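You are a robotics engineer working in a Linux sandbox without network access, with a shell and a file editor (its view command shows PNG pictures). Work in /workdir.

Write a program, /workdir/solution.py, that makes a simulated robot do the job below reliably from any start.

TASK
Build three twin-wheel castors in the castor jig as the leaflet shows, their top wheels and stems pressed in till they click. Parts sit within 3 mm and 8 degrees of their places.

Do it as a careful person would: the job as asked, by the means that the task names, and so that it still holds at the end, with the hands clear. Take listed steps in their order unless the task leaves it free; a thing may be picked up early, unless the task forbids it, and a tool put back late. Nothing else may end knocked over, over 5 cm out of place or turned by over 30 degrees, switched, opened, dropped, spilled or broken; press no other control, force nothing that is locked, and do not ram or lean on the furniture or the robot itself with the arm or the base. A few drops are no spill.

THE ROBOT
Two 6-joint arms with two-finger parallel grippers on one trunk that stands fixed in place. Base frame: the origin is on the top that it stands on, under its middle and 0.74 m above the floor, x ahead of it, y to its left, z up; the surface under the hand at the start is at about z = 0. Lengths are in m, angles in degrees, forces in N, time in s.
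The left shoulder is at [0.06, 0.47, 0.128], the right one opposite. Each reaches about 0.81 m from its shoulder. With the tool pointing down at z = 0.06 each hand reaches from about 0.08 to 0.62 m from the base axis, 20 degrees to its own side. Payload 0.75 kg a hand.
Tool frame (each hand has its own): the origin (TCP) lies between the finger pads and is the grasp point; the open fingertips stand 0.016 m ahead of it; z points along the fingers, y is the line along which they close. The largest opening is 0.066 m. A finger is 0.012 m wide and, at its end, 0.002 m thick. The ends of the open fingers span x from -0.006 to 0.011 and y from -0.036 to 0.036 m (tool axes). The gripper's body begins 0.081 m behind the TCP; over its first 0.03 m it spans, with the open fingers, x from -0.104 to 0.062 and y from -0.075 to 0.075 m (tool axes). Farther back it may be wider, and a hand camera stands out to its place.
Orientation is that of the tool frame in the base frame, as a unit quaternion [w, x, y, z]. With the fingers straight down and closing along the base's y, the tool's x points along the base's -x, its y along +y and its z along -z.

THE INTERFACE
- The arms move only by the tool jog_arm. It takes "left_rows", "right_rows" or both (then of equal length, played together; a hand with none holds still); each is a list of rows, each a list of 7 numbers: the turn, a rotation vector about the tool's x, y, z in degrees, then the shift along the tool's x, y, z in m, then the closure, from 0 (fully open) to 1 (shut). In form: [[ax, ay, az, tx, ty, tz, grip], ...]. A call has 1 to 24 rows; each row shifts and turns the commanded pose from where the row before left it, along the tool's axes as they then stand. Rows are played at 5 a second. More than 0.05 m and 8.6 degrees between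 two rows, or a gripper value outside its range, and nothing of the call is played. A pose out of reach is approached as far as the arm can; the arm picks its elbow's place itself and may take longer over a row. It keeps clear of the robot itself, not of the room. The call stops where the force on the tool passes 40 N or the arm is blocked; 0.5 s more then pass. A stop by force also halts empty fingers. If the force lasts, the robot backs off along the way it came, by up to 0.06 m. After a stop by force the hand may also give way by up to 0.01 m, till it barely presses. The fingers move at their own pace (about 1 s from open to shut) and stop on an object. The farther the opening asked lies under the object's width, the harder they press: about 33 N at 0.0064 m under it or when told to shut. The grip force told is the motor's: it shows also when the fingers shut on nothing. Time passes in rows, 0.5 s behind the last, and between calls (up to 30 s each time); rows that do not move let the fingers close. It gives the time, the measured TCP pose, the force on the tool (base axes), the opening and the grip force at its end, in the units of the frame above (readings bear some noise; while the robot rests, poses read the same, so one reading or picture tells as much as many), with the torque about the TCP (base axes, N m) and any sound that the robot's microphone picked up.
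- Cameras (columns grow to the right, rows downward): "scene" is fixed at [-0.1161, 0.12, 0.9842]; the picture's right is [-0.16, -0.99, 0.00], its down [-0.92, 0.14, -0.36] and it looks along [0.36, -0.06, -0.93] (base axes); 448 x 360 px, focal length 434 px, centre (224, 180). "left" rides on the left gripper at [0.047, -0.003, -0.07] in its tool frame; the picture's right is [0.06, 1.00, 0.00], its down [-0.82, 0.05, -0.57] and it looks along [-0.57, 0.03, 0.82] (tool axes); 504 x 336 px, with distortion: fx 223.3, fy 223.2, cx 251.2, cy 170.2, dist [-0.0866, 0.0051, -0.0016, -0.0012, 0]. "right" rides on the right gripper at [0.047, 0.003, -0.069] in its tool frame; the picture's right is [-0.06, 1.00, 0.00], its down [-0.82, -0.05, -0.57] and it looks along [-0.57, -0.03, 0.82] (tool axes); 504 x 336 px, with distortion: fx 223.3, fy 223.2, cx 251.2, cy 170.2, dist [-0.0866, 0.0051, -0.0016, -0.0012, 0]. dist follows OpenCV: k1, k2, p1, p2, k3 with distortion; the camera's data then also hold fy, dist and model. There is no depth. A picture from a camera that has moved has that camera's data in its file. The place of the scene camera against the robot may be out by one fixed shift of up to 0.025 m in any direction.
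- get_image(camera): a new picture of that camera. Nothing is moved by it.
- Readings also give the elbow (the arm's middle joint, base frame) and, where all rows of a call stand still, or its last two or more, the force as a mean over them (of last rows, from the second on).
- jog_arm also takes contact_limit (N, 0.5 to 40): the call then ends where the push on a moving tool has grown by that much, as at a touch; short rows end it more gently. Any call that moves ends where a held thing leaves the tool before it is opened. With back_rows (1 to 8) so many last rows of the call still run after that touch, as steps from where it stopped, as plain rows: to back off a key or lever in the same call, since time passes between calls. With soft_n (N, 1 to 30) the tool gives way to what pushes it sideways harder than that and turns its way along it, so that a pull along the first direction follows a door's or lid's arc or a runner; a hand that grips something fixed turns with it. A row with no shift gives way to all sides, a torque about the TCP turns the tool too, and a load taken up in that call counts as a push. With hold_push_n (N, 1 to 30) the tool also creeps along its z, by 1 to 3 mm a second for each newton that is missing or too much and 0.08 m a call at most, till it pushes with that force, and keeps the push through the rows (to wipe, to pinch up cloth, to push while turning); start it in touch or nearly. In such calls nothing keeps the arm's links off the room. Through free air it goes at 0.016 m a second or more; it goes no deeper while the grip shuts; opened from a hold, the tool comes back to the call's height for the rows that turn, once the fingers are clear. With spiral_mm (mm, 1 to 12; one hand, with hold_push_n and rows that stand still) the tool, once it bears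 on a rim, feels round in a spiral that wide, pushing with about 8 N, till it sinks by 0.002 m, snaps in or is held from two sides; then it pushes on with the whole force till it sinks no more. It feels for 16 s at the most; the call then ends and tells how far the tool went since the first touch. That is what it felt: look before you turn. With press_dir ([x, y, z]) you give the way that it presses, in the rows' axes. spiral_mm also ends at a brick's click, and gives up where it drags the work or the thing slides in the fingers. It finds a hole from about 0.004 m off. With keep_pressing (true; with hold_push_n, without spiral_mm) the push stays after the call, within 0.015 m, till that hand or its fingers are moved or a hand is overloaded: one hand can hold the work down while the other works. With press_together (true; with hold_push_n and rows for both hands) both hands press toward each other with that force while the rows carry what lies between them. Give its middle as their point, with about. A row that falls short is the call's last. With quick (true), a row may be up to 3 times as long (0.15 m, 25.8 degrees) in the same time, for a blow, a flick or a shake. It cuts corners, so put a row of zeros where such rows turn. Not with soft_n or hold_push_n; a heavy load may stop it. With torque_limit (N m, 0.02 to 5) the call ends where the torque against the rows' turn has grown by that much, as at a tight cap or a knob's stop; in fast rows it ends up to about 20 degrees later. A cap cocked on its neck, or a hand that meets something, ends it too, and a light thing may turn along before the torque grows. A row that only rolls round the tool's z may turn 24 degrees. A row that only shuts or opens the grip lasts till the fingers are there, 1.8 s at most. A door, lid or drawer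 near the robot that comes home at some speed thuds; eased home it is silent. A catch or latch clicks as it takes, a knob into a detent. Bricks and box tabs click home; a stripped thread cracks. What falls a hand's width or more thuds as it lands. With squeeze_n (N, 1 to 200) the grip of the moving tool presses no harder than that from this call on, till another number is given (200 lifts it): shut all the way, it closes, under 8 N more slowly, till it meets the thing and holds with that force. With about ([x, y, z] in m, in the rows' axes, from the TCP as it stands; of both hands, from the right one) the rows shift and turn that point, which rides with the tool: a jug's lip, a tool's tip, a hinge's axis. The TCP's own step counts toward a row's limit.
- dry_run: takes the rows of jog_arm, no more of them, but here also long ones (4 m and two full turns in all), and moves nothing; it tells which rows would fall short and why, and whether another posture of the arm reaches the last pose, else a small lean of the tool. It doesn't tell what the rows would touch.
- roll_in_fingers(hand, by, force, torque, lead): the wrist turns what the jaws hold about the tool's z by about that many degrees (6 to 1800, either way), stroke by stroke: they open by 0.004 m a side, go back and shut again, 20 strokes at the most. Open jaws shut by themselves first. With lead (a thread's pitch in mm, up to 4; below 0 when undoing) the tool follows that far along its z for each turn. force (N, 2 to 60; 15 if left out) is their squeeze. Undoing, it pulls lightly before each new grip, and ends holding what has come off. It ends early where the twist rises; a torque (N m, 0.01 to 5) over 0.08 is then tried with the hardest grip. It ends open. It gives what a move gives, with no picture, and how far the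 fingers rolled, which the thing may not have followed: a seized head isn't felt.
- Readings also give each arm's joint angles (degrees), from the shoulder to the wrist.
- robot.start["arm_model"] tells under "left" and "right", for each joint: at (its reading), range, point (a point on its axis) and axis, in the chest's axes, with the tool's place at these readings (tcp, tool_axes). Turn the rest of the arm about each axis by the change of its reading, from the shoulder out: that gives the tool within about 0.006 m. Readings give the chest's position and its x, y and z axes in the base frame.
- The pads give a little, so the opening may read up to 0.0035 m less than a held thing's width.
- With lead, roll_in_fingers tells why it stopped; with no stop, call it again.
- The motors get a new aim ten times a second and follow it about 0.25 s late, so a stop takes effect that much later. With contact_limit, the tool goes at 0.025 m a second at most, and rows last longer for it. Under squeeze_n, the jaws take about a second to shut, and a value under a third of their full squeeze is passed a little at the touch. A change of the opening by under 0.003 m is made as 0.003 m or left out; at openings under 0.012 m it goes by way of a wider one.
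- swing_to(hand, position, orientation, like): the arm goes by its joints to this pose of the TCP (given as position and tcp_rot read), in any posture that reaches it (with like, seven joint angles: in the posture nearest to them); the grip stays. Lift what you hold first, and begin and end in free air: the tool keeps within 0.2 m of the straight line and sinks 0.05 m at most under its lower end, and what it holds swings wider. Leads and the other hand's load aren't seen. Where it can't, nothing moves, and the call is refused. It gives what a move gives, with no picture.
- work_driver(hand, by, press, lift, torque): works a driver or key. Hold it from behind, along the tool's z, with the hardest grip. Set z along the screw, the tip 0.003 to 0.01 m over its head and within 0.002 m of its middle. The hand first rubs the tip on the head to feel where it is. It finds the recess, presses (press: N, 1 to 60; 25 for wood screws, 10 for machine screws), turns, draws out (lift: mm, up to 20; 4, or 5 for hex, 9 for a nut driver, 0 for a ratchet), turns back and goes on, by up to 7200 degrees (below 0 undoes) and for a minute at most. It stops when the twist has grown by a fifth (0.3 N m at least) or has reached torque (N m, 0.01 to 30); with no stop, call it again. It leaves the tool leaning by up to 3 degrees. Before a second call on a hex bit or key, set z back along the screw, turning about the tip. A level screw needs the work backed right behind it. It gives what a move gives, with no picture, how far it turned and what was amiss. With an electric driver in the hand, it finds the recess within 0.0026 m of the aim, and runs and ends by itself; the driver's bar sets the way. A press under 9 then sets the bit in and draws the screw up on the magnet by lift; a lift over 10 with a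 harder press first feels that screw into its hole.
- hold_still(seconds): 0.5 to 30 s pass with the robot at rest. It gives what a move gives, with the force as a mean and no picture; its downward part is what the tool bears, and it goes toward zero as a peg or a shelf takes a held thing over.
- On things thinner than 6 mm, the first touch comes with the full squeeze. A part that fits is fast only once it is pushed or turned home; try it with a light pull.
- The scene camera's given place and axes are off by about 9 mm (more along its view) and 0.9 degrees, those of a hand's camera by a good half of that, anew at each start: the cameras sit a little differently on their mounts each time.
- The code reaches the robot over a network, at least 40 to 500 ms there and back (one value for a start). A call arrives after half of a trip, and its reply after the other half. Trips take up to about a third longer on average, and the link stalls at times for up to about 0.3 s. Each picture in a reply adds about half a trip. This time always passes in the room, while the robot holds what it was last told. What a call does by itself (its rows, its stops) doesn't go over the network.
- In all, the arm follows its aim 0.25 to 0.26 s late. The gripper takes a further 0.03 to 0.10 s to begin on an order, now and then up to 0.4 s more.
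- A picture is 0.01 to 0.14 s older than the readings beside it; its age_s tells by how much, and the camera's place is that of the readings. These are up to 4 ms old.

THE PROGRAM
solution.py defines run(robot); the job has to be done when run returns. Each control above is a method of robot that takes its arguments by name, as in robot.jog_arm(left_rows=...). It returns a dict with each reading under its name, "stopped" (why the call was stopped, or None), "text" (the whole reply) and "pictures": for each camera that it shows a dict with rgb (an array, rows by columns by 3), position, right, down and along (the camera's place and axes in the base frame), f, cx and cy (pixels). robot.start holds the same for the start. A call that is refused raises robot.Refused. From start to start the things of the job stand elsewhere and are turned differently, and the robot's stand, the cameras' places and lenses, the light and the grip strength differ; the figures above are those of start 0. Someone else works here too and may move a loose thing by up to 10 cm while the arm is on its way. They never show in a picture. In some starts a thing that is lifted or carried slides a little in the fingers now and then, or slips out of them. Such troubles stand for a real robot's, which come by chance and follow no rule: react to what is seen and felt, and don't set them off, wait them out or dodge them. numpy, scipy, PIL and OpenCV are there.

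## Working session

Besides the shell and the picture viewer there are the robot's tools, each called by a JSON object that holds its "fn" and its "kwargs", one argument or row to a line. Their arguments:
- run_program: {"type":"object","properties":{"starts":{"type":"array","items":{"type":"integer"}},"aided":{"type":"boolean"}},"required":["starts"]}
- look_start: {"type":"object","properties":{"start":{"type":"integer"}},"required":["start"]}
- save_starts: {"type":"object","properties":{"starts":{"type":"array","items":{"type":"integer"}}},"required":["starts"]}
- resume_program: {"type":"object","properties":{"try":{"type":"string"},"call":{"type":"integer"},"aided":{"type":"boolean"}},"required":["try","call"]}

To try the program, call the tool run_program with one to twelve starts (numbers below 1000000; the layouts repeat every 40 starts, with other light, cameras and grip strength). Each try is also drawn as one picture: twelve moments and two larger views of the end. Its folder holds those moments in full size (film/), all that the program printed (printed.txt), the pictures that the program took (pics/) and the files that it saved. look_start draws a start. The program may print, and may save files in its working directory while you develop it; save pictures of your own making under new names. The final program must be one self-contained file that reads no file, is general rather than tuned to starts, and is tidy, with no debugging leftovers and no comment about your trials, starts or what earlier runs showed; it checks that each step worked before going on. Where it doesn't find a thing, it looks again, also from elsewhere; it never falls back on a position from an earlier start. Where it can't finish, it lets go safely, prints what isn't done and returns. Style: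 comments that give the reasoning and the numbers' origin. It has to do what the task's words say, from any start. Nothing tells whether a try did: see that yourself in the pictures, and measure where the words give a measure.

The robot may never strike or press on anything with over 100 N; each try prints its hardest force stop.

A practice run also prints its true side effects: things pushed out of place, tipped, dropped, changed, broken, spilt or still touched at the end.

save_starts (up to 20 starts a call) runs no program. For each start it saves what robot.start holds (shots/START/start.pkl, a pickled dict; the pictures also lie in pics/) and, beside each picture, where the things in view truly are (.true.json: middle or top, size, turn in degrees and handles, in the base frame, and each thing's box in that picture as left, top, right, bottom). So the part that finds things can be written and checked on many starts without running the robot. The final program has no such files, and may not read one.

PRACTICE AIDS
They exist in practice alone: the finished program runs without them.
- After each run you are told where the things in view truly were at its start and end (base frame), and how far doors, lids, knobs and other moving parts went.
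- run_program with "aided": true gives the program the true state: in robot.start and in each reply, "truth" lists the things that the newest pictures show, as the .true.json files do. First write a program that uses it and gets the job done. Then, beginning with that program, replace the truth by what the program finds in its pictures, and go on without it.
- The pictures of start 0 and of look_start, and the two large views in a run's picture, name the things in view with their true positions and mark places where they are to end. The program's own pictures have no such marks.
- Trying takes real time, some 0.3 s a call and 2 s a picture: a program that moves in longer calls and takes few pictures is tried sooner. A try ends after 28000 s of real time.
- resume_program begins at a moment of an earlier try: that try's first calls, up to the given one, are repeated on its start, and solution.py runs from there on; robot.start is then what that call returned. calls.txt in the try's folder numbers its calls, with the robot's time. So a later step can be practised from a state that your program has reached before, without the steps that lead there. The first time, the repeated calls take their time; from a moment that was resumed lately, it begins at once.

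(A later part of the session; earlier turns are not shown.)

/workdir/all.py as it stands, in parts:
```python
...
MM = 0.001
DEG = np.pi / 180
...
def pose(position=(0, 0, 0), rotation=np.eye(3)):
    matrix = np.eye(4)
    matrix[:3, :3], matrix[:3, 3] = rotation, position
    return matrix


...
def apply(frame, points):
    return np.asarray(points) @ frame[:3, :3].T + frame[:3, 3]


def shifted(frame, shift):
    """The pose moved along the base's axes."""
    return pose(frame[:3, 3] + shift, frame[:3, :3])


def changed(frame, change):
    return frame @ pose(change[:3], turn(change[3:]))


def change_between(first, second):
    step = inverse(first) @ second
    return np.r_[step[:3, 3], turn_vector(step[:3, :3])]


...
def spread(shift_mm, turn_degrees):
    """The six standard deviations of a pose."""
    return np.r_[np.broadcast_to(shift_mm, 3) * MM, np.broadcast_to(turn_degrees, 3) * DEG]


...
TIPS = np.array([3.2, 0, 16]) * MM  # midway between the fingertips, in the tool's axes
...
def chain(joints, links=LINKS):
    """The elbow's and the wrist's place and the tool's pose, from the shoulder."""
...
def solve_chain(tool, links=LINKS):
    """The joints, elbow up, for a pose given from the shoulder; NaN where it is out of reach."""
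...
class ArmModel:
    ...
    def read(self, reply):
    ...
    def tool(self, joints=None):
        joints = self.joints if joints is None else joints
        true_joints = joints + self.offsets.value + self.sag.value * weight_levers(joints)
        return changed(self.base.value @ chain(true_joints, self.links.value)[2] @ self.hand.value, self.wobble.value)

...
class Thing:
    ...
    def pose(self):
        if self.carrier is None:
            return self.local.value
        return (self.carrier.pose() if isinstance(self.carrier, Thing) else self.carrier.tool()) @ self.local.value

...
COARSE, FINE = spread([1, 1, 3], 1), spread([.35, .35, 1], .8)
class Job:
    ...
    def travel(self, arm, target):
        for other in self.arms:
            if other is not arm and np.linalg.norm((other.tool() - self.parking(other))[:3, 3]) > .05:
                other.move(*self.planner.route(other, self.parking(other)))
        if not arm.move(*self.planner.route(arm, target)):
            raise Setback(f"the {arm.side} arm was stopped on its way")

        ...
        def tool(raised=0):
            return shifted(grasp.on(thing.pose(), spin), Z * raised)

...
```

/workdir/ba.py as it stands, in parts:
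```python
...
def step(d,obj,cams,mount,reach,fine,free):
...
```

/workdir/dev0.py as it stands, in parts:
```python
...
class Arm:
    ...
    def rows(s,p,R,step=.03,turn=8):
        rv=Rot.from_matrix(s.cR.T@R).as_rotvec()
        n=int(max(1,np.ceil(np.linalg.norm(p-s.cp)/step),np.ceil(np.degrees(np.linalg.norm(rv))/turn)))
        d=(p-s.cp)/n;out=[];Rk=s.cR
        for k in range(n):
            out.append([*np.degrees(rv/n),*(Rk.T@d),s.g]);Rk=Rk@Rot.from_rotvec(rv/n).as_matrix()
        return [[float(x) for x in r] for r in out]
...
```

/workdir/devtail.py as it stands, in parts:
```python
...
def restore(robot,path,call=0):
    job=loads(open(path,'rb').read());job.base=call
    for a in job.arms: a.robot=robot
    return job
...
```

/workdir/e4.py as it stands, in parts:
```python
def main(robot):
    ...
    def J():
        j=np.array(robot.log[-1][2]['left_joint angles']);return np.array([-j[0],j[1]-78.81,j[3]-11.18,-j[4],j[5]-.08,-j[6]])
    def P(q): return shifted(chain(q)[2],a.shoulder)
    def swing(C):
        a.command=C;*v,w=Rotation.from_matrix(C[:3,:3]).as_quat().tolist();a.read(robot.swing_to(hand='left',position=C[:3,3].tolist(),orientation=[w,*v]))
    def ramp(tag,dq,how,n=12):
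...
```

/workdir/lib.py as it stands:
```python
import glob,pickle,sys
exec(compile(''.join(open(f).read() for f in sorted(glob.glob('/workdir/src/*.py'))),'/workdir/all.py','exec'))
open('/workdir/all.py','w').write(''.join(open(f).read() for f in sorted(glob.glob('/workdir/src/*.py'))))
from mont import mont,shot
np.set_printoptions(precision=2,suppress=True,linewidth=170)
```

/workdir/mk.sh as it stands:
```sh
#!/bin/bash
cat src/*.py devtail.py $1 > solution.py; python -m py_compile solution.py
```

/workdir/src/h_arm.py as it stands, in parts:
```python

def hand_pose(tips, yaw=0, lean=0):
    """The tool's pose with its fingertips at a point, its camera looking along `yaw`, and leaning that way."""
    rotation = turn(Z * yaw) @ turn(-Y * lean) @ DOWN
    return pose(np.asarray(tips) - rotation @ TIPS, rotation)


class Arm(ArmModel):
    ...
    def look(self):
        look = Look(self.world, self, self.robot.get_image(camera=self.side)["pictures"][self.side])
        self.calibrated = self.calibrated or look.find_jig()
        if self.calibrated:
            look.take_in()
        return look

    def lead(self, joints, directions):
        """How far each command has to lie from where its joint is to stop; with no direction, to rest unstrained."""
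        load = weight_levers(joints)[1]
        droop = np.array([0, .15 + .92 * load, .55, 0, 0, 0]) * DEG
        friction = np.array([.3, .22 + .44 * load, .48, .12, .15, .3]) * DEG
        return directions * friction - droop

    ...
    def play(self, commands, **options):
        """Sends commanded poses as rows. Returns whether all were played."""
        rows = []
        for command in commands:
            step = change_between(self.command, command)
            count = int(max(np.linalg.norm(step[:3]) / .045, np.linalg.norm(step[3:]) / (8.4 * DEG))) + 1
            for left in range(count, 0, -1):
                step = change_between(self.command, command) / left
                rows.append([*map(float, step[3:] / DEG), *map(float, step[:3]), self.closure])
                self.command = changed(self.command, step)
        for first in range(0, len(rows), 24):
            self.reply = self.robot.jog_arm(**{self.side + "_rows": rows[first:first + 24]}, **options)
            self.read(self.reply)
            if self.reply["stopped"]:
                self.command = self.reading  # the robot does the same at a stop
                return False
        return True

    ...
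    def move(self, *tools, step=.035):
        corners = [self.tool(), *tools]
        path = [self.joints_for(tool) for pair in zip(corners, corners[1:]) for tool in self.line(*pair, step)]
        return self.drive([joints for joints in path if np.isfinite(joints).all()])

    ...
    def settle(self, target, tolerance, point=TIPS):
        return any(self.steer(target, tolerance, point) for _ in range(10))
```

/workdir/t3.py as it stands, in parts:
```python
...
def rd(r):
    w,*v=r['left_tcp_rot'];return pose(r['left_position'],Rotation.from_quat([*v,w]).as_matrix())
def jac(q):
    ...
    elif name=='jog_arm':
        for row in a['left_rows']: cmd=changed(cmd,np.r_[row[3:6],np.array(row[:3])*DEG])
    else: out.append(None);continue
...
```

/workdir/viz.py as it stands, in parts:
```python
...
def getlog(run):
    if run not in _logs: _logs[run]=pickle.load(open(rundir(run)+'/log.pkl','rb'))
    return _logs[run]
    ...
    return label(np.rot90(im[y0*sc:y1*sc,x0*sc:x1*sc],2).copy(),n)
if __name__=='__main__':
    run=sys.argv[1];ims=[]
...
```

```bash
cd /workdir && cat > t4.py <<'E'
from viz import *
sh=np.array([.06,.47,.128])
def rd(r):
    w,*v=r['left_tcp_rot'];return pose(r['left_position'],Rotation.from_quat([*v,w]).as_matrix())
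def J(r):
    j=np.array(r['left_joint angles']);return np.array([-j[0],j[1]-78.81,j[3]-11.18,-j[4],j[5]-.08,-j[6]])
def series(run,rs=None,rr=None):
    out=[None]
    for n,(name,a,r) in enumerate(getlog(run)[1:]):
        if name=='swing_to': w,*v=a['orientation'];cmd=pose(a['position'],Rotation.from_quat([*v,w]).as_matrix())
        else:
            for row in np.array(a['left_rows']):
                s,t=row[3:6],row[:3]
                if rs: s=np.round(s/rs)*rs
                if rr: t=np.round(t/rr)*rr
                cmd=changed(cmd,np.r_[s,t*DEG])
        out.append((name,cmd,rd(r),J(r)))
    return out
if __name__=='__main__':
  S=series('011')
  for n in list(range(1,15))+list(range(43,57))+list(range(71,99))+list(range(113,127)):
    name,c,m,j=S[n];q=Rotation.from_matrix(c[:3,:3]).as_quat()
    print(n,name[:2],c[:3,3]/MM,(q*1000).round(1),'|',(change_between(c,m)/spread(1,1)).round(1),(j-solve_chain(shifted(c,-sh))/DEG).round(1)[[1,2,4]])
E
python t4.py
```

```text
1 sw [251.78  26.81 198.67] [499.9 865.9  -8.9  12. ] | [ 3.6  4.5  8.4 -0.5  1.7 -1.2] [0.4 1.  0.3]
2 jo [252.45  25.27 186.  ] [500.  866.   -1.1   1.5] | [ 1.3  3.7  6.2 -0.2  0.7 -0.7] [ 0.1  1.  -0.4]
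3 sw [252.57  24.99 183.47] [500.  866.    0.5  -0.6] | [ 2.5  3.   9.1 -0.1  1.4 -0.7] [ 0.5  0.9 -0. ]
4 sw [252.68  24.73 180.93] [500.  866.    2.   -2.7] | [ 1.7  2.7  7.   0.   0.9 -0.7] [ 0.3  0.9 -0.2]
5 sw [252.79  24.49 178.38] [500.  866.    3.6  -4.8] | [ 1.5  2.9  6.5 -0.   1.  -0.7] [ 0.3  0.8 -0.2]
6 sw [252.89  24.25 175.84] [500.  866.    5.2  -6.9] | [ 1.3  2.8  6.9  0.   0.9 -0.7] [ 0.3  0.8 -0.2]
7 sw [252.99  24.03 173.3 ] [500.  866.    6.7  -9. ] | [ 1.3  2.8  7.4 -0.   0.9 -0.8] [ 0.4  0.8 -0.2]
8 sw [253.08  23.81 170.75] [500.  865.9   8.3 -11.1] | [ 1.   2.6  7.8 -0.   1.1 -0.6] [ 0.4  0.8 -0.1]
9 sw [253.16  23.61 168.21] [499.9 865.9   9.8 -13.2] | [ 1.5  2.7  7.8 -0.1  1.1 -0.6] [ 0.5  0.8 -0.1]
10 sw [253.25  23.43 165.66] [499.9 865.9  11.4 -15.3] | [ 0.7  2.5  5.4 -0.   0.5 -0.6] [ 0.2  0.8 -0.4]
11 sw [253.32  23.25 163.11] [499.9 865.8  13.  -17.4] | [ 1.4  2.4  7.9 -0.1  1.2 -0.6] [ 0.5  0.8 -0.1]
12 sw [253.39  23.09 160.56] [499.9 865.8  14.5 -19.6] | [ 0.9  2.2  5.4 -0.   0.5 -0.6] [ 0.2  0.7 -0.4]
13 sw [253.46  22.94 158.01] [499.8 865.7  16.1 -21.7] | [ 0.6  2.1  6.  -0.   0.6 -0.5] [ 0.2  0.8 -0.4]
14 sw [253.52  22.8  155.46] [499.8 865.6  17.6 -23.8] | [ 0.8  2.1  6.4  0.   0.6 -0.4] [ 0.3  0.8 -0.3]
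43 sw [251.78  26.81 198.67] [499.9 865.9  -8.9  12. ] | [ 0.9  0.8 22.6 -0.3  3.3 -0.3] [2.4 0.5 0.4]
44 jo [252.45  25.27 186.  ] [500.  866.   -1.1   1.5] | [ 1.5  0.8  9.7  0.   1.6 -0.3] [0.9 0.5 0.2]
45 jo [252.57  24.99 183.47] [500.  866.    0.5  -0.6] | [ 0.1  0.7  8.6  0.   0.8 -0.3] [ 0.6  0.7 -0.4]
46 jo [252.68  24.73 180.93] [500.  866.    2.   -2.7] | [ 2.1  0.9  6.7 -0.1  1.  -0.1] [ 0.3  0.9 -0.1]
47 jo [252.79  24.49 178.38] [500.  866.    3.6  -4.8] | [ 1.5  0.8  4.7 -0.1  0.5 -0.1] [-0.   0.9 -0.4]
48 jo [252.89  24.25 175.84] [500.  866.    5.2  -6.9] | [ 1.4  0.6  4.4  0.1  0.4 -0.1] [-0.1  1.  -0.5]
49 jo [252.99  24.03 173.3 ] [500.  866.    6.7  -9. ] | [ 1.9  0.   3.6  0.1  0.3 -0.1] [-0.2  1.1 -0.5]
50 jo [253.08  23.81 170.75] [500.  865.9   8.3 -11.1] | [ 2.2 -0.2  3.3  0.2  0.1 -0.1] [-0.4  1.3 -0.8]
51 jo [253.16  23.61 168.21] [499.9 865.9   9.8 -13.2] | [ 2.5  0.3  2.6  0.2 -0.  -0.1] [-0.7  1.6 -0.9]
52 jo [253.25  23.43 165.66] [499.9 865.9  11.4 -15.3] | [ 3.9  0.3  2.7  0.1  0.1 -0.1] [-0.8  1.8 -0.8]
53 jo [253.32  23.25 163.11] [499.9 865.8  13.  -17.4] | [ 3.2  0.4  2.2  0.1 -0.1  0. ] [-0.9  1.8 -1. ]
54 jo [253.39  23.09 160.56] [499.9 865.8  14.5 -19.6] | [ 4.5 -0.1  3.   0.2  0.3  0. ] [-0.8  1.9 -0.7]
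55 jo [253.46  22.94 158.01] [499.8 865.7  16.1 -21.7] | [ 3.9  0.   1.4  0.4 -0.   0. ] [-1.  2. -1.]
56 jo [253.52  22.8  155.46] [499.8 865.6  17.6 -23.8] | [ 4.   0.   0.4  0.4 -0.3 -0.1] [-1.3  2.2 -1.3]
71 sw [251.78  26.81 198.67] [499.9 865.9  -8.9  12. ] | [ 0.6  0.3 21.8 -0.2  3.  -0.1] [2.3 0.4 0.3]
72 jo [249.7   31.61 198.58] [500.  866.   -1.1   1.5] | [-1.9 -0.2 16.6 -0.1  1.6 -0.1] [ 1.7  0.5 -0.5]
73 sw [249.43  32.25 198.58] [500.  866.   -0.    0.1] | [-0.5  0.6 16.4 -0.3  2.  -0.2] [ 1.6  0.5 -0.1]
74 sw [249.15  32.89 198.58] [500.  866.    1.   -1.3] | [-1.1  0.5 16.3 -0.3  1.8 -0.2] [ 1.6  0.5 -0.3]
75 sw [248.87  33.53 198.58] [500.  866.    2.   -2.7] | [-1.4  0.4 16.3 -0.2  1.7 -0.1] [ 1.6  0.5 -0.4]
76 sw [248.6   34.17 198.59] [500.  866.    3.1  -4.1] | [-2.   0.3 16.3 -0.3  1.6 -0.1] [ 1.6  0.6 -0.6]
77 sw [248.32  34.81 198.6 ] [500.  866.    4.1  -5.5] | [-2.3  0.2 16.3 -0.2  1.5 -0.1] [ 1.6  0.6 -0.6]
78 sw [248.04  35.45 198.61] [500.  866.    5.2  -6.9] | [ 0.7  0.5 16.1 -0.3  2.3 -0.1] [1.6 0.6 0.2]
79 sw [247.77  36.09 198.62] [500.  866.    6.2  -8.3] | [-0.1  0.4 15.9 -0.2  2.1 -0.1] [ 1.5  0.6 -0. ]
80 sw [247.49  36.73 198.64] [500.  866.    7.2  -9.7] | [-0.8  0.3 15.8 -0.2  1.9 -0.1] [ 1.5  0.6 -0.2]
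81 sw [247.21  37.37 198.66] [500.  865.9   8.3 -11.1] | [-0.7  0.3 15.3 -0.3  2.  -0.1] [ 1.5  0.6 -0.1]
82 sw [246.94  38.01 198.68] [499.9 865.9   9.3 -12.5] | [-1.5  0.1 15.2 -0.1  1.7 -0.1] [ 1.5  0.6 -0.3]
83 sw [246.66  38.65 198.7 ] [499.9 865.9  10.4 -13.9] | [-2.   0.  15.4 -0.2  1.7 -0.1] [ 1.5  0.7 -0.5]
84 sw [246.38  39.28 198.73] [499.9 865.9  11.4 -15.3] | [ 0.6  0.2 14.4 -0.2  2.3 -0.2] [1.5 0.5 0.4]
85 sw [251.78  26.81 198.67] [499.9 865.9  -8.9  12. ] | [ 2.7  0.8 15.3 -0.4  2.6 -0.3] [1.5 0.6 0.6]
86 jo [249.7   31.61 198.58] [500.  866.   -1.1   1.5] | [-0.5  0.3 15.2 -0.1  1.9 -0.3] [ 1.5  0.6 -0.2]
87 jo [249.43  32.25 198.58] [500.  866.   -0.    0.1] | [-1.2  0.2 15.2 -0.1  1.7 -0.3] [ 1.5  0.6 -0.4]
88 jo [249.15  32.89 198.58] [500.  866.    1.   -1.3] | [-0.3  0.8 15.  -0.4  1.9 -0.3] [ 1.4  0.6 -0.1]
89 jo [248.87  33.53 198.58] [500.  866.    2.   -2.7] | [-0.9  0.8 14.9 -0.3  1.7 -0.3] [ 1.4  0.6 -0.2]
90 jo [248.6   34.17 198.59] [500.  866.    3.1  -4.1] | [ 0.3  0.  14.8 -0.1  2.  -0.3] [ 1.4  0.6 -0. ]
91 jo [248.32  34.81 198.6 ] [500.  866.    4.1  -5.5] | [-0.4 -0.1 14.7 -0.1  1.8 -0.3] [ 1.4  0.6 -0.2]
92 jo [248.04  35.45 198.61] [500.  866.    5.2  -6.9] | [-1.  -0.2 14.8 -0.1  1.6 -0.3] [ 1.4  0.6 -0.4]
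93 jo [247.77  36.09 198.62] [500.  866.    6.2  -8.3] | [ 0.3  0.6 14.4 -0.3  2.  -0.3] [1.4 0.6 0.1]
94 jo [247.49  36.73 198.64] [500.  866.    7.2  -9.7] | [-0.5  0.5 14.3 -0.3  1.8 -0.3] [ 1.4  0.6 -0.1]
95 jo [247.21  37.37 198.66] [500.  865.9   8.3 -11.1] | [-1.   0.4 14.2 -0.2  1.6 -0.3] [ 1.4  0.6 -0.3]
96 jo [246.94  38.01 198.68] [499.9 865.9   9.3 -12.5] | [-1.6  0.3 14.4 -0.2  1.5 -0.3] [ 1.4  0.7 -0.5]
97 jo [246.66  38.65 198.7 ] [499.9 865.9  10.4 -13.9] | [ 1.1  0.5 14.1 -0.2  2.3 -0.2] [1.3 0.7 0.3]
98 jo [246.38  39.28 198.73] [499.9 865.9  11.4 -15.3] | [-0.1  0.3 13.9 -0.3  2.  -0.2] [ 1.3  0.6 -0. ]
113 sw [251.78  26.81 198.67] [499.9 865.9  -8.9  12. ] | [ 3.5  0.6 13.2 -0.2  2.4 -0.2] [1.1 0.7 0.6]
114 jo [249.7   31.61 198.58] [500.  866.   -1.1   1.5] | [-0.1  0.2 13.  -0.   1.5 -0.3] [ 1.1  0.7 -0.3]
115 jo [249.43  32.25 198.58] [500.  866.   -0.    0.1] | [ 0.4  0.6 12.5 -0.3  1.6 -0.3] [ 1.1  0.7 -0.1]
116 jo [249.15  32.89 198.58] [500.  866.    1.   -1.3] | [ 0.9  0.4  8.8 -0.2  1.8 -0.2] [1.1 0.  0.7]
117 jo [248.87  33.53 198.58] [500.  866.    2.   -2.7] | [-0.2  0.3  8.9 -0.1  1.4 -0.2] [ 1.1 -0.1  0.4]
118 jo [248.6   34.17 198.59] [500.  866.    3.1  -4.1] | [-1.   0.3  9.  -0.1  1.2 -0.2] [ 1.2 -0.1  0.2]
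119 jo [248.32  34.81 198.6 ] [500.  866.    4.1  -5.5] | [-1.2  0.1  8.3 -0.1  1.4 -0.3] [ 1.4 -0.5  0.6]
120 jo [248.04  35.45 198.61] [500.  866.    5.2  -6.9] | [-2.4  0.   8.5 -0.1  1.1 -0.3] [ 1.4 -0.6  0.3]
121 jo [247.77  36.09 198.62] [500.  866.    6.2  -8.3] | [-2.9 -0.1  9.1  0.   1.1 -0.3] [ 1.5 -0.7  0.3]
122 jo [247.49  36.73 198.64] [500.  866.    7.2  -9.7] | [-3.2 -0.3  9.2  0.   1.3 -0.2] [ 1.7 -1.   0.6]
123 jo [247.21  37.37 198.66] [500.  865.9   8.3 -11.1] | [-3.5 -0.4  9.2  0.   1.6 -0.3] [ 1.9 -1.3  0.8]
124 jo [246.94  38.01 198.68] [499.9 865.9   9.3 -12.5] | [-4.5 -0.8  8.5 -0.   1.5 -0.3] [ 2.2 -1.7  1.1]
125 jo [246.66  38.65 198.7 ] [499.9 865.9  10.4 -13.9] | [-5.3 -0.6  8.1  0.   1.6 -0.1] [ 2.5 -2.4  1.6]
126 jo [246.38  39.28 198.73] [499.9 865.9  11.4 -15.3] | [-6.7 -0.1  8.5  0.1  1.4 -0.1] [ 2.6 -2.5  1.3]
```

```bash
cd /workdir && python - <<'E'
import re
p='src/h_arm.py';s=open(p).read()
s=s.replace('''                step = change_between(self.command, command) / left
                rows.append([*map(float, step[3:] / DEG), *map(float, step[:3]), self.closure])
''','''                step = np.round(change_between(self.command, command) / left / ROW_GRAIN) * ROW_GRAIN
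                rows.append([*map(float, step[3:] / DEG), *map(float, step[:3]), self.closure])
''')
s=s.replace('''

def hand_pose(''','''

ROW_GRAIN = spread(.1, .01)  # the robot rounds each row to this


def hand_pose(''',1)
open(p,'w').write(s)
E
cat > e5.py <<'E'
def main(robot):
    job=restore(robot,'/workdir/runs/009_start0/ck_begun.bin',26);a=job.arms[1];a.closure=1
    for q in job.world.things: print(q.kind.name,q.pose()[:3,3])
    T=job.world.jig.pose()@hand_pose([-.062,-.1,.006])
    job.travel(a,shifted(T,Z*.04));a.look();T=job.world.jig.pose()@hand_pose([-.062,-.1,.005]);a.move(T,step=.01);a.settle(T,COARSE)
    q0=a.joints.copy();p0=apply(a.tool(),TIPS)
    Jm=np.stack([(apply(a.tool(q0+d),TIPS)-p0)/1e-5 for d in np.eye(6)*1e-5],1);print(Jm.T@X)
    K=np.array([200,265,227,78,60,20])
    for F in list(range(3,60,3))+[20,10,0]:
        q=q0+a.lead(q0,np.sign(Jm.T@X)*[1,0,1,1,1,0])+Jm.T@X*F/K
        ok=a.play([shifted(chain(q)[2],a.shoulder)]*3);r=a.reply
        print(F,ok,'tip',(apply(a.tool(),TIPS)-p0)/MM,'lag',(q-a.joints)/DEG,r['right_wrist_force'],r['right_torque'])
        if abs(r['right_wrist_force'][0])>30: break
    print(r.keys())
    print('\n'*3000)
E
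./mk.sh e5.py
```

```text
(no output)
```

{"fn": "resume_program", "kwargs": {
  "try": "009_start0",
  "call": 26
}}

```text
start 0: the program ran to its end; ended at 97 s after 20 calls; force stops 0; side effects: none; picture: runs/012_start0/film.png
truly, at the start (base frame, m): axle wheel middle [0.135, 0.007, 0.021], turned -167.0 degrees; brass bush middle [0.218, -0.043, 0.008], turned 101.0 degrees; castor yoke middle [0.349, 0.171, 0.008], turned -78.0 degrees; axle wheel middle [0.373, 0.031, 0.021], turned -169.0 degrees; brass bush middle [0.14, 0.089, 0.008], turned 93.0 degrees; castor yoke middle [0.401, 0.266, 0.008], turned -125.0 degrees; axle wheel middle [0.245, 0.323, 0.021], turned 21.0 degrees; brass bush middle [0.217, 0.266, 0.008], turned 86.0 degrees; castor yoke middle [0.352, 0.425, 0.008], turned -111.0 degrees; snap wheel middle [0.374, -0.074, 0.008], turned 71.0 degrees; castor stem middle [0.237, -0.215, 0.021], turned -90.0 degrees; snap wheel middle [0.102, -0.23, 0.008], turned 166.0 degrees; castor stem middle [0.237, -0.261, 0.021], turned -90.0 degrees; snap wheel middle [0.351, -0.219, 0.008], turned -122.0 degrees; castor stem middle [0.237, -0.306, 0.021], turned -90.0 degrees; leaflet middle [0.586, 0.045, 0.133], turned -86.0 degrees
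truly, at the end (base frame, m): axle wheel middle [0.135, 0.007, 0.021], turned -167.0 degrees; brass bush middle [0.218, -0.043, 0.008], turned 101.0 degrees; castor yoke middle [0.349, 0.171, 0.008], turned -78.0 degrees; axle wheel middle [0.373, 0.031, 0.021], turned -169.0 degrees; brass bush middle [0.14, 0.089, 0.008], turned 93.0 degrees; castor yoke middle [0.401, 0.266, 0.008], turned -125.0 degrees; axle wheel middle [0.245, 0.323, 0.021], turned 21.0 degrees; brass bush middle [0.217, 0.266, 0.008], turned 86.0 degrees; castor yoke middle [0.352, 0.425, 0.008], turned -111.0 degrees; snap wheel middle [0.374, -0.074, 0.008], turned 71.0 degrees; castor stem middle [0.237, -0.215, 0.021], turned -90.0 degrees; snap wheel middle [0.102, -0.23, 0.008], turned 166.0 degrees; castor stem middle [0.237, -0.261, 0.021], turned -90.0 degrees; snap wheel middle [0.351, -0.219, 0.008], turned -122.0 degrees; castor stem middle [0.237, -0.306, 0.021], turned -90.0 degrees; leaflet middle [0.586, 0.045, 0.133], turned -86.0 degrees
```

```bash
cd /workdir && ls runs | tail -2; grep -v '^$' runs/012*/printed.txt | head -60; python - <<'E'
from viz import *
print([ (k,v) for k,v in getlog('009')[178][2].items() if 'hear' in k or 'sound' in k])
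E
```

```text
011_start0
012_start0
jig [0.31 0.01 0.  ]
leaflet [0.49 0.06 0.  ]
axle wheel [0.24 0.33 0.  ]
top wheel [ 0.36 -0.21 -0.  ]
axle wheel [0.37 0.04 0.  ]
bush [ 0.22 -0.04 -0.  ]
bush [0.21 0.28 0.  ]
yoke [0.36 0.19 0.  ]
yoke [ 0.35  0.44 -0.  ]
stem [ 0.25 -0.2   0.02]
stem [ 0.25 -0.25  0.02]
top wheel [ 0.38 -0.06 -0.  ]
top wheel [ 0.11 -0.23  0.  ]
yoke [ 0.13 -0.41  0.  ]
stem [ 0.25 -0.3   0.02]
axle wheel [0.14 0.01 0.  ]
bush [0.14 0.09 0.  ]
yoke [ 0.41  0.27 -0.  ]
[-0.38 -0.05 -0.17 -0.16 -0.1   0.  ]
3 True tip [4.66 2.43 2.18] lag [-0.44 -1.04 -0.7   0.08 -0.1  -0.1 ] [-1.1, -2.8, -2.2] [0.05, 0.02, 0.09]
6 True tip [5.7  2.39 2.31] lag [-0.56 -1.1  -0.76 -0.45 -0.37  0.08] [-4.0, -0.9, -0.6] [-0.04, 0.02, 0.01]
9 True tip [5.7  2.48 2.21] lag [-0.89 -1.16 -0.87 -0.81 -0.64  0.08] [-2.9, 0.1, 0.9] [-0.19, 0.24, -0.06]
12 True tip [5.71 2.57 2.21] lag [-1.27 -1.18 -1.03 -1.05 -0.84  0.19] [-6.6, -1.7, 0.0] [-0.13, 0.26, -0.07]
15 True tip [5.6  2.67 2.21] lag [-1.62 -1.22 -1.14 -1.41 -1.12  0.17] [-6.9, 1.0, -0.5] [-0.36, 0.18, -0.08]
18 True tip [5.59 2.77 2.21] lag [-1.95 -1.26 -1.24 -1.76 -1.4   0.17] [-12.1, -7.2, -1.6] [0.17, 0.19, -0.12]
21 True tip [5.59 2.86 2.1 ] lag [-2.28 -1.32 -1.35 -2.11 -1.67  0.28] [-11.0, -2.6, 0.3] [-0.3, 0.39, -0.22]
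24 True tip [5.57 3.22 2.06] lag [-2.75 -1.41 -1.4  -2.18 -1.96  0.1 ] [-14.7, -7.0, 0.0] [-0.01, 0.3, -0.05]
27 True tip [5.47 3.22 2.06] lag [-3.09 -1.43 -1.54 -2.54 -2.23  0.09] [-16.1, -5.6, -1.1] [-0.15, 0.39, -0.29]
30 True tip [5.48 3.31 1.96] lag [-3.47 -1.46 -1.71 -2.78 -2.42  0.09] [-16.1, -3.7, 2.6] [-0.44, 0.56, -0.2]
33 True tip [5.49 3.5  1.94] lag [-3.9  -1.46 -1.9  -2.9  -2.55  0.09] [-20.3, -7.4, 1.2] [-0.28, 0.53, -0.15]
36 True tip [5.38 3.59 1.94] lag [-4.25 -1.5  -2.01 -3.25 -2.83  0.19] [-19.6, -5.6, 2.6] [-0.54, 0.61, -0.24]
39 True tip [5.39 3.69 1.94] lag [-4.63 -1.51 -2.17 -3.49 -3.03  0.19] [-22.2, -5.1, 4.6] [-0.62, 0.67, -0.28]
42 True tip [5.17 3.95 1.79] lag [-5.12 -1.58 -2.27 -3.56 -3.3  -0.24] [-24.9, -8.9, 3.6] [-0.44, 0.66, -0.18]
45 True tip [5.06 4.05 1.69] lag [-5.46 -1.63 -2.39 -3.92 -3.56 -0.25] [-24.9, -8.1, 5.2] [-0.71, 0.75, -0.35]
48 True tip [5.06 4.24 1.69] lag [-5.8  -1.69 -2.47 -4.27 -3.85 -0.15] [-31.4, -15.8, 3.8] [-0.07, 0.54, -0.34]
dict_keys(['stopped', 'text', 'time_s', 'left_position', 'left_tcp_rot', 'left_wrist_force', 'left_mean force', 'left_torque', 'left_grip_width', 'left_grasp_force', 'left_joint angles', 'left_elbow', 'right_position', 'right_tcp_rot', 'right_wrist_force', 'right_mean force', 'right_torque', 'right_grip_width', 'right_grasp_force', 'right_joint angles', 'right_elbow', "right joints allow a turn about the tool's z of", 'chest position', 'chest axes', 'pictures'])
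[('heard', 'snap')]
```

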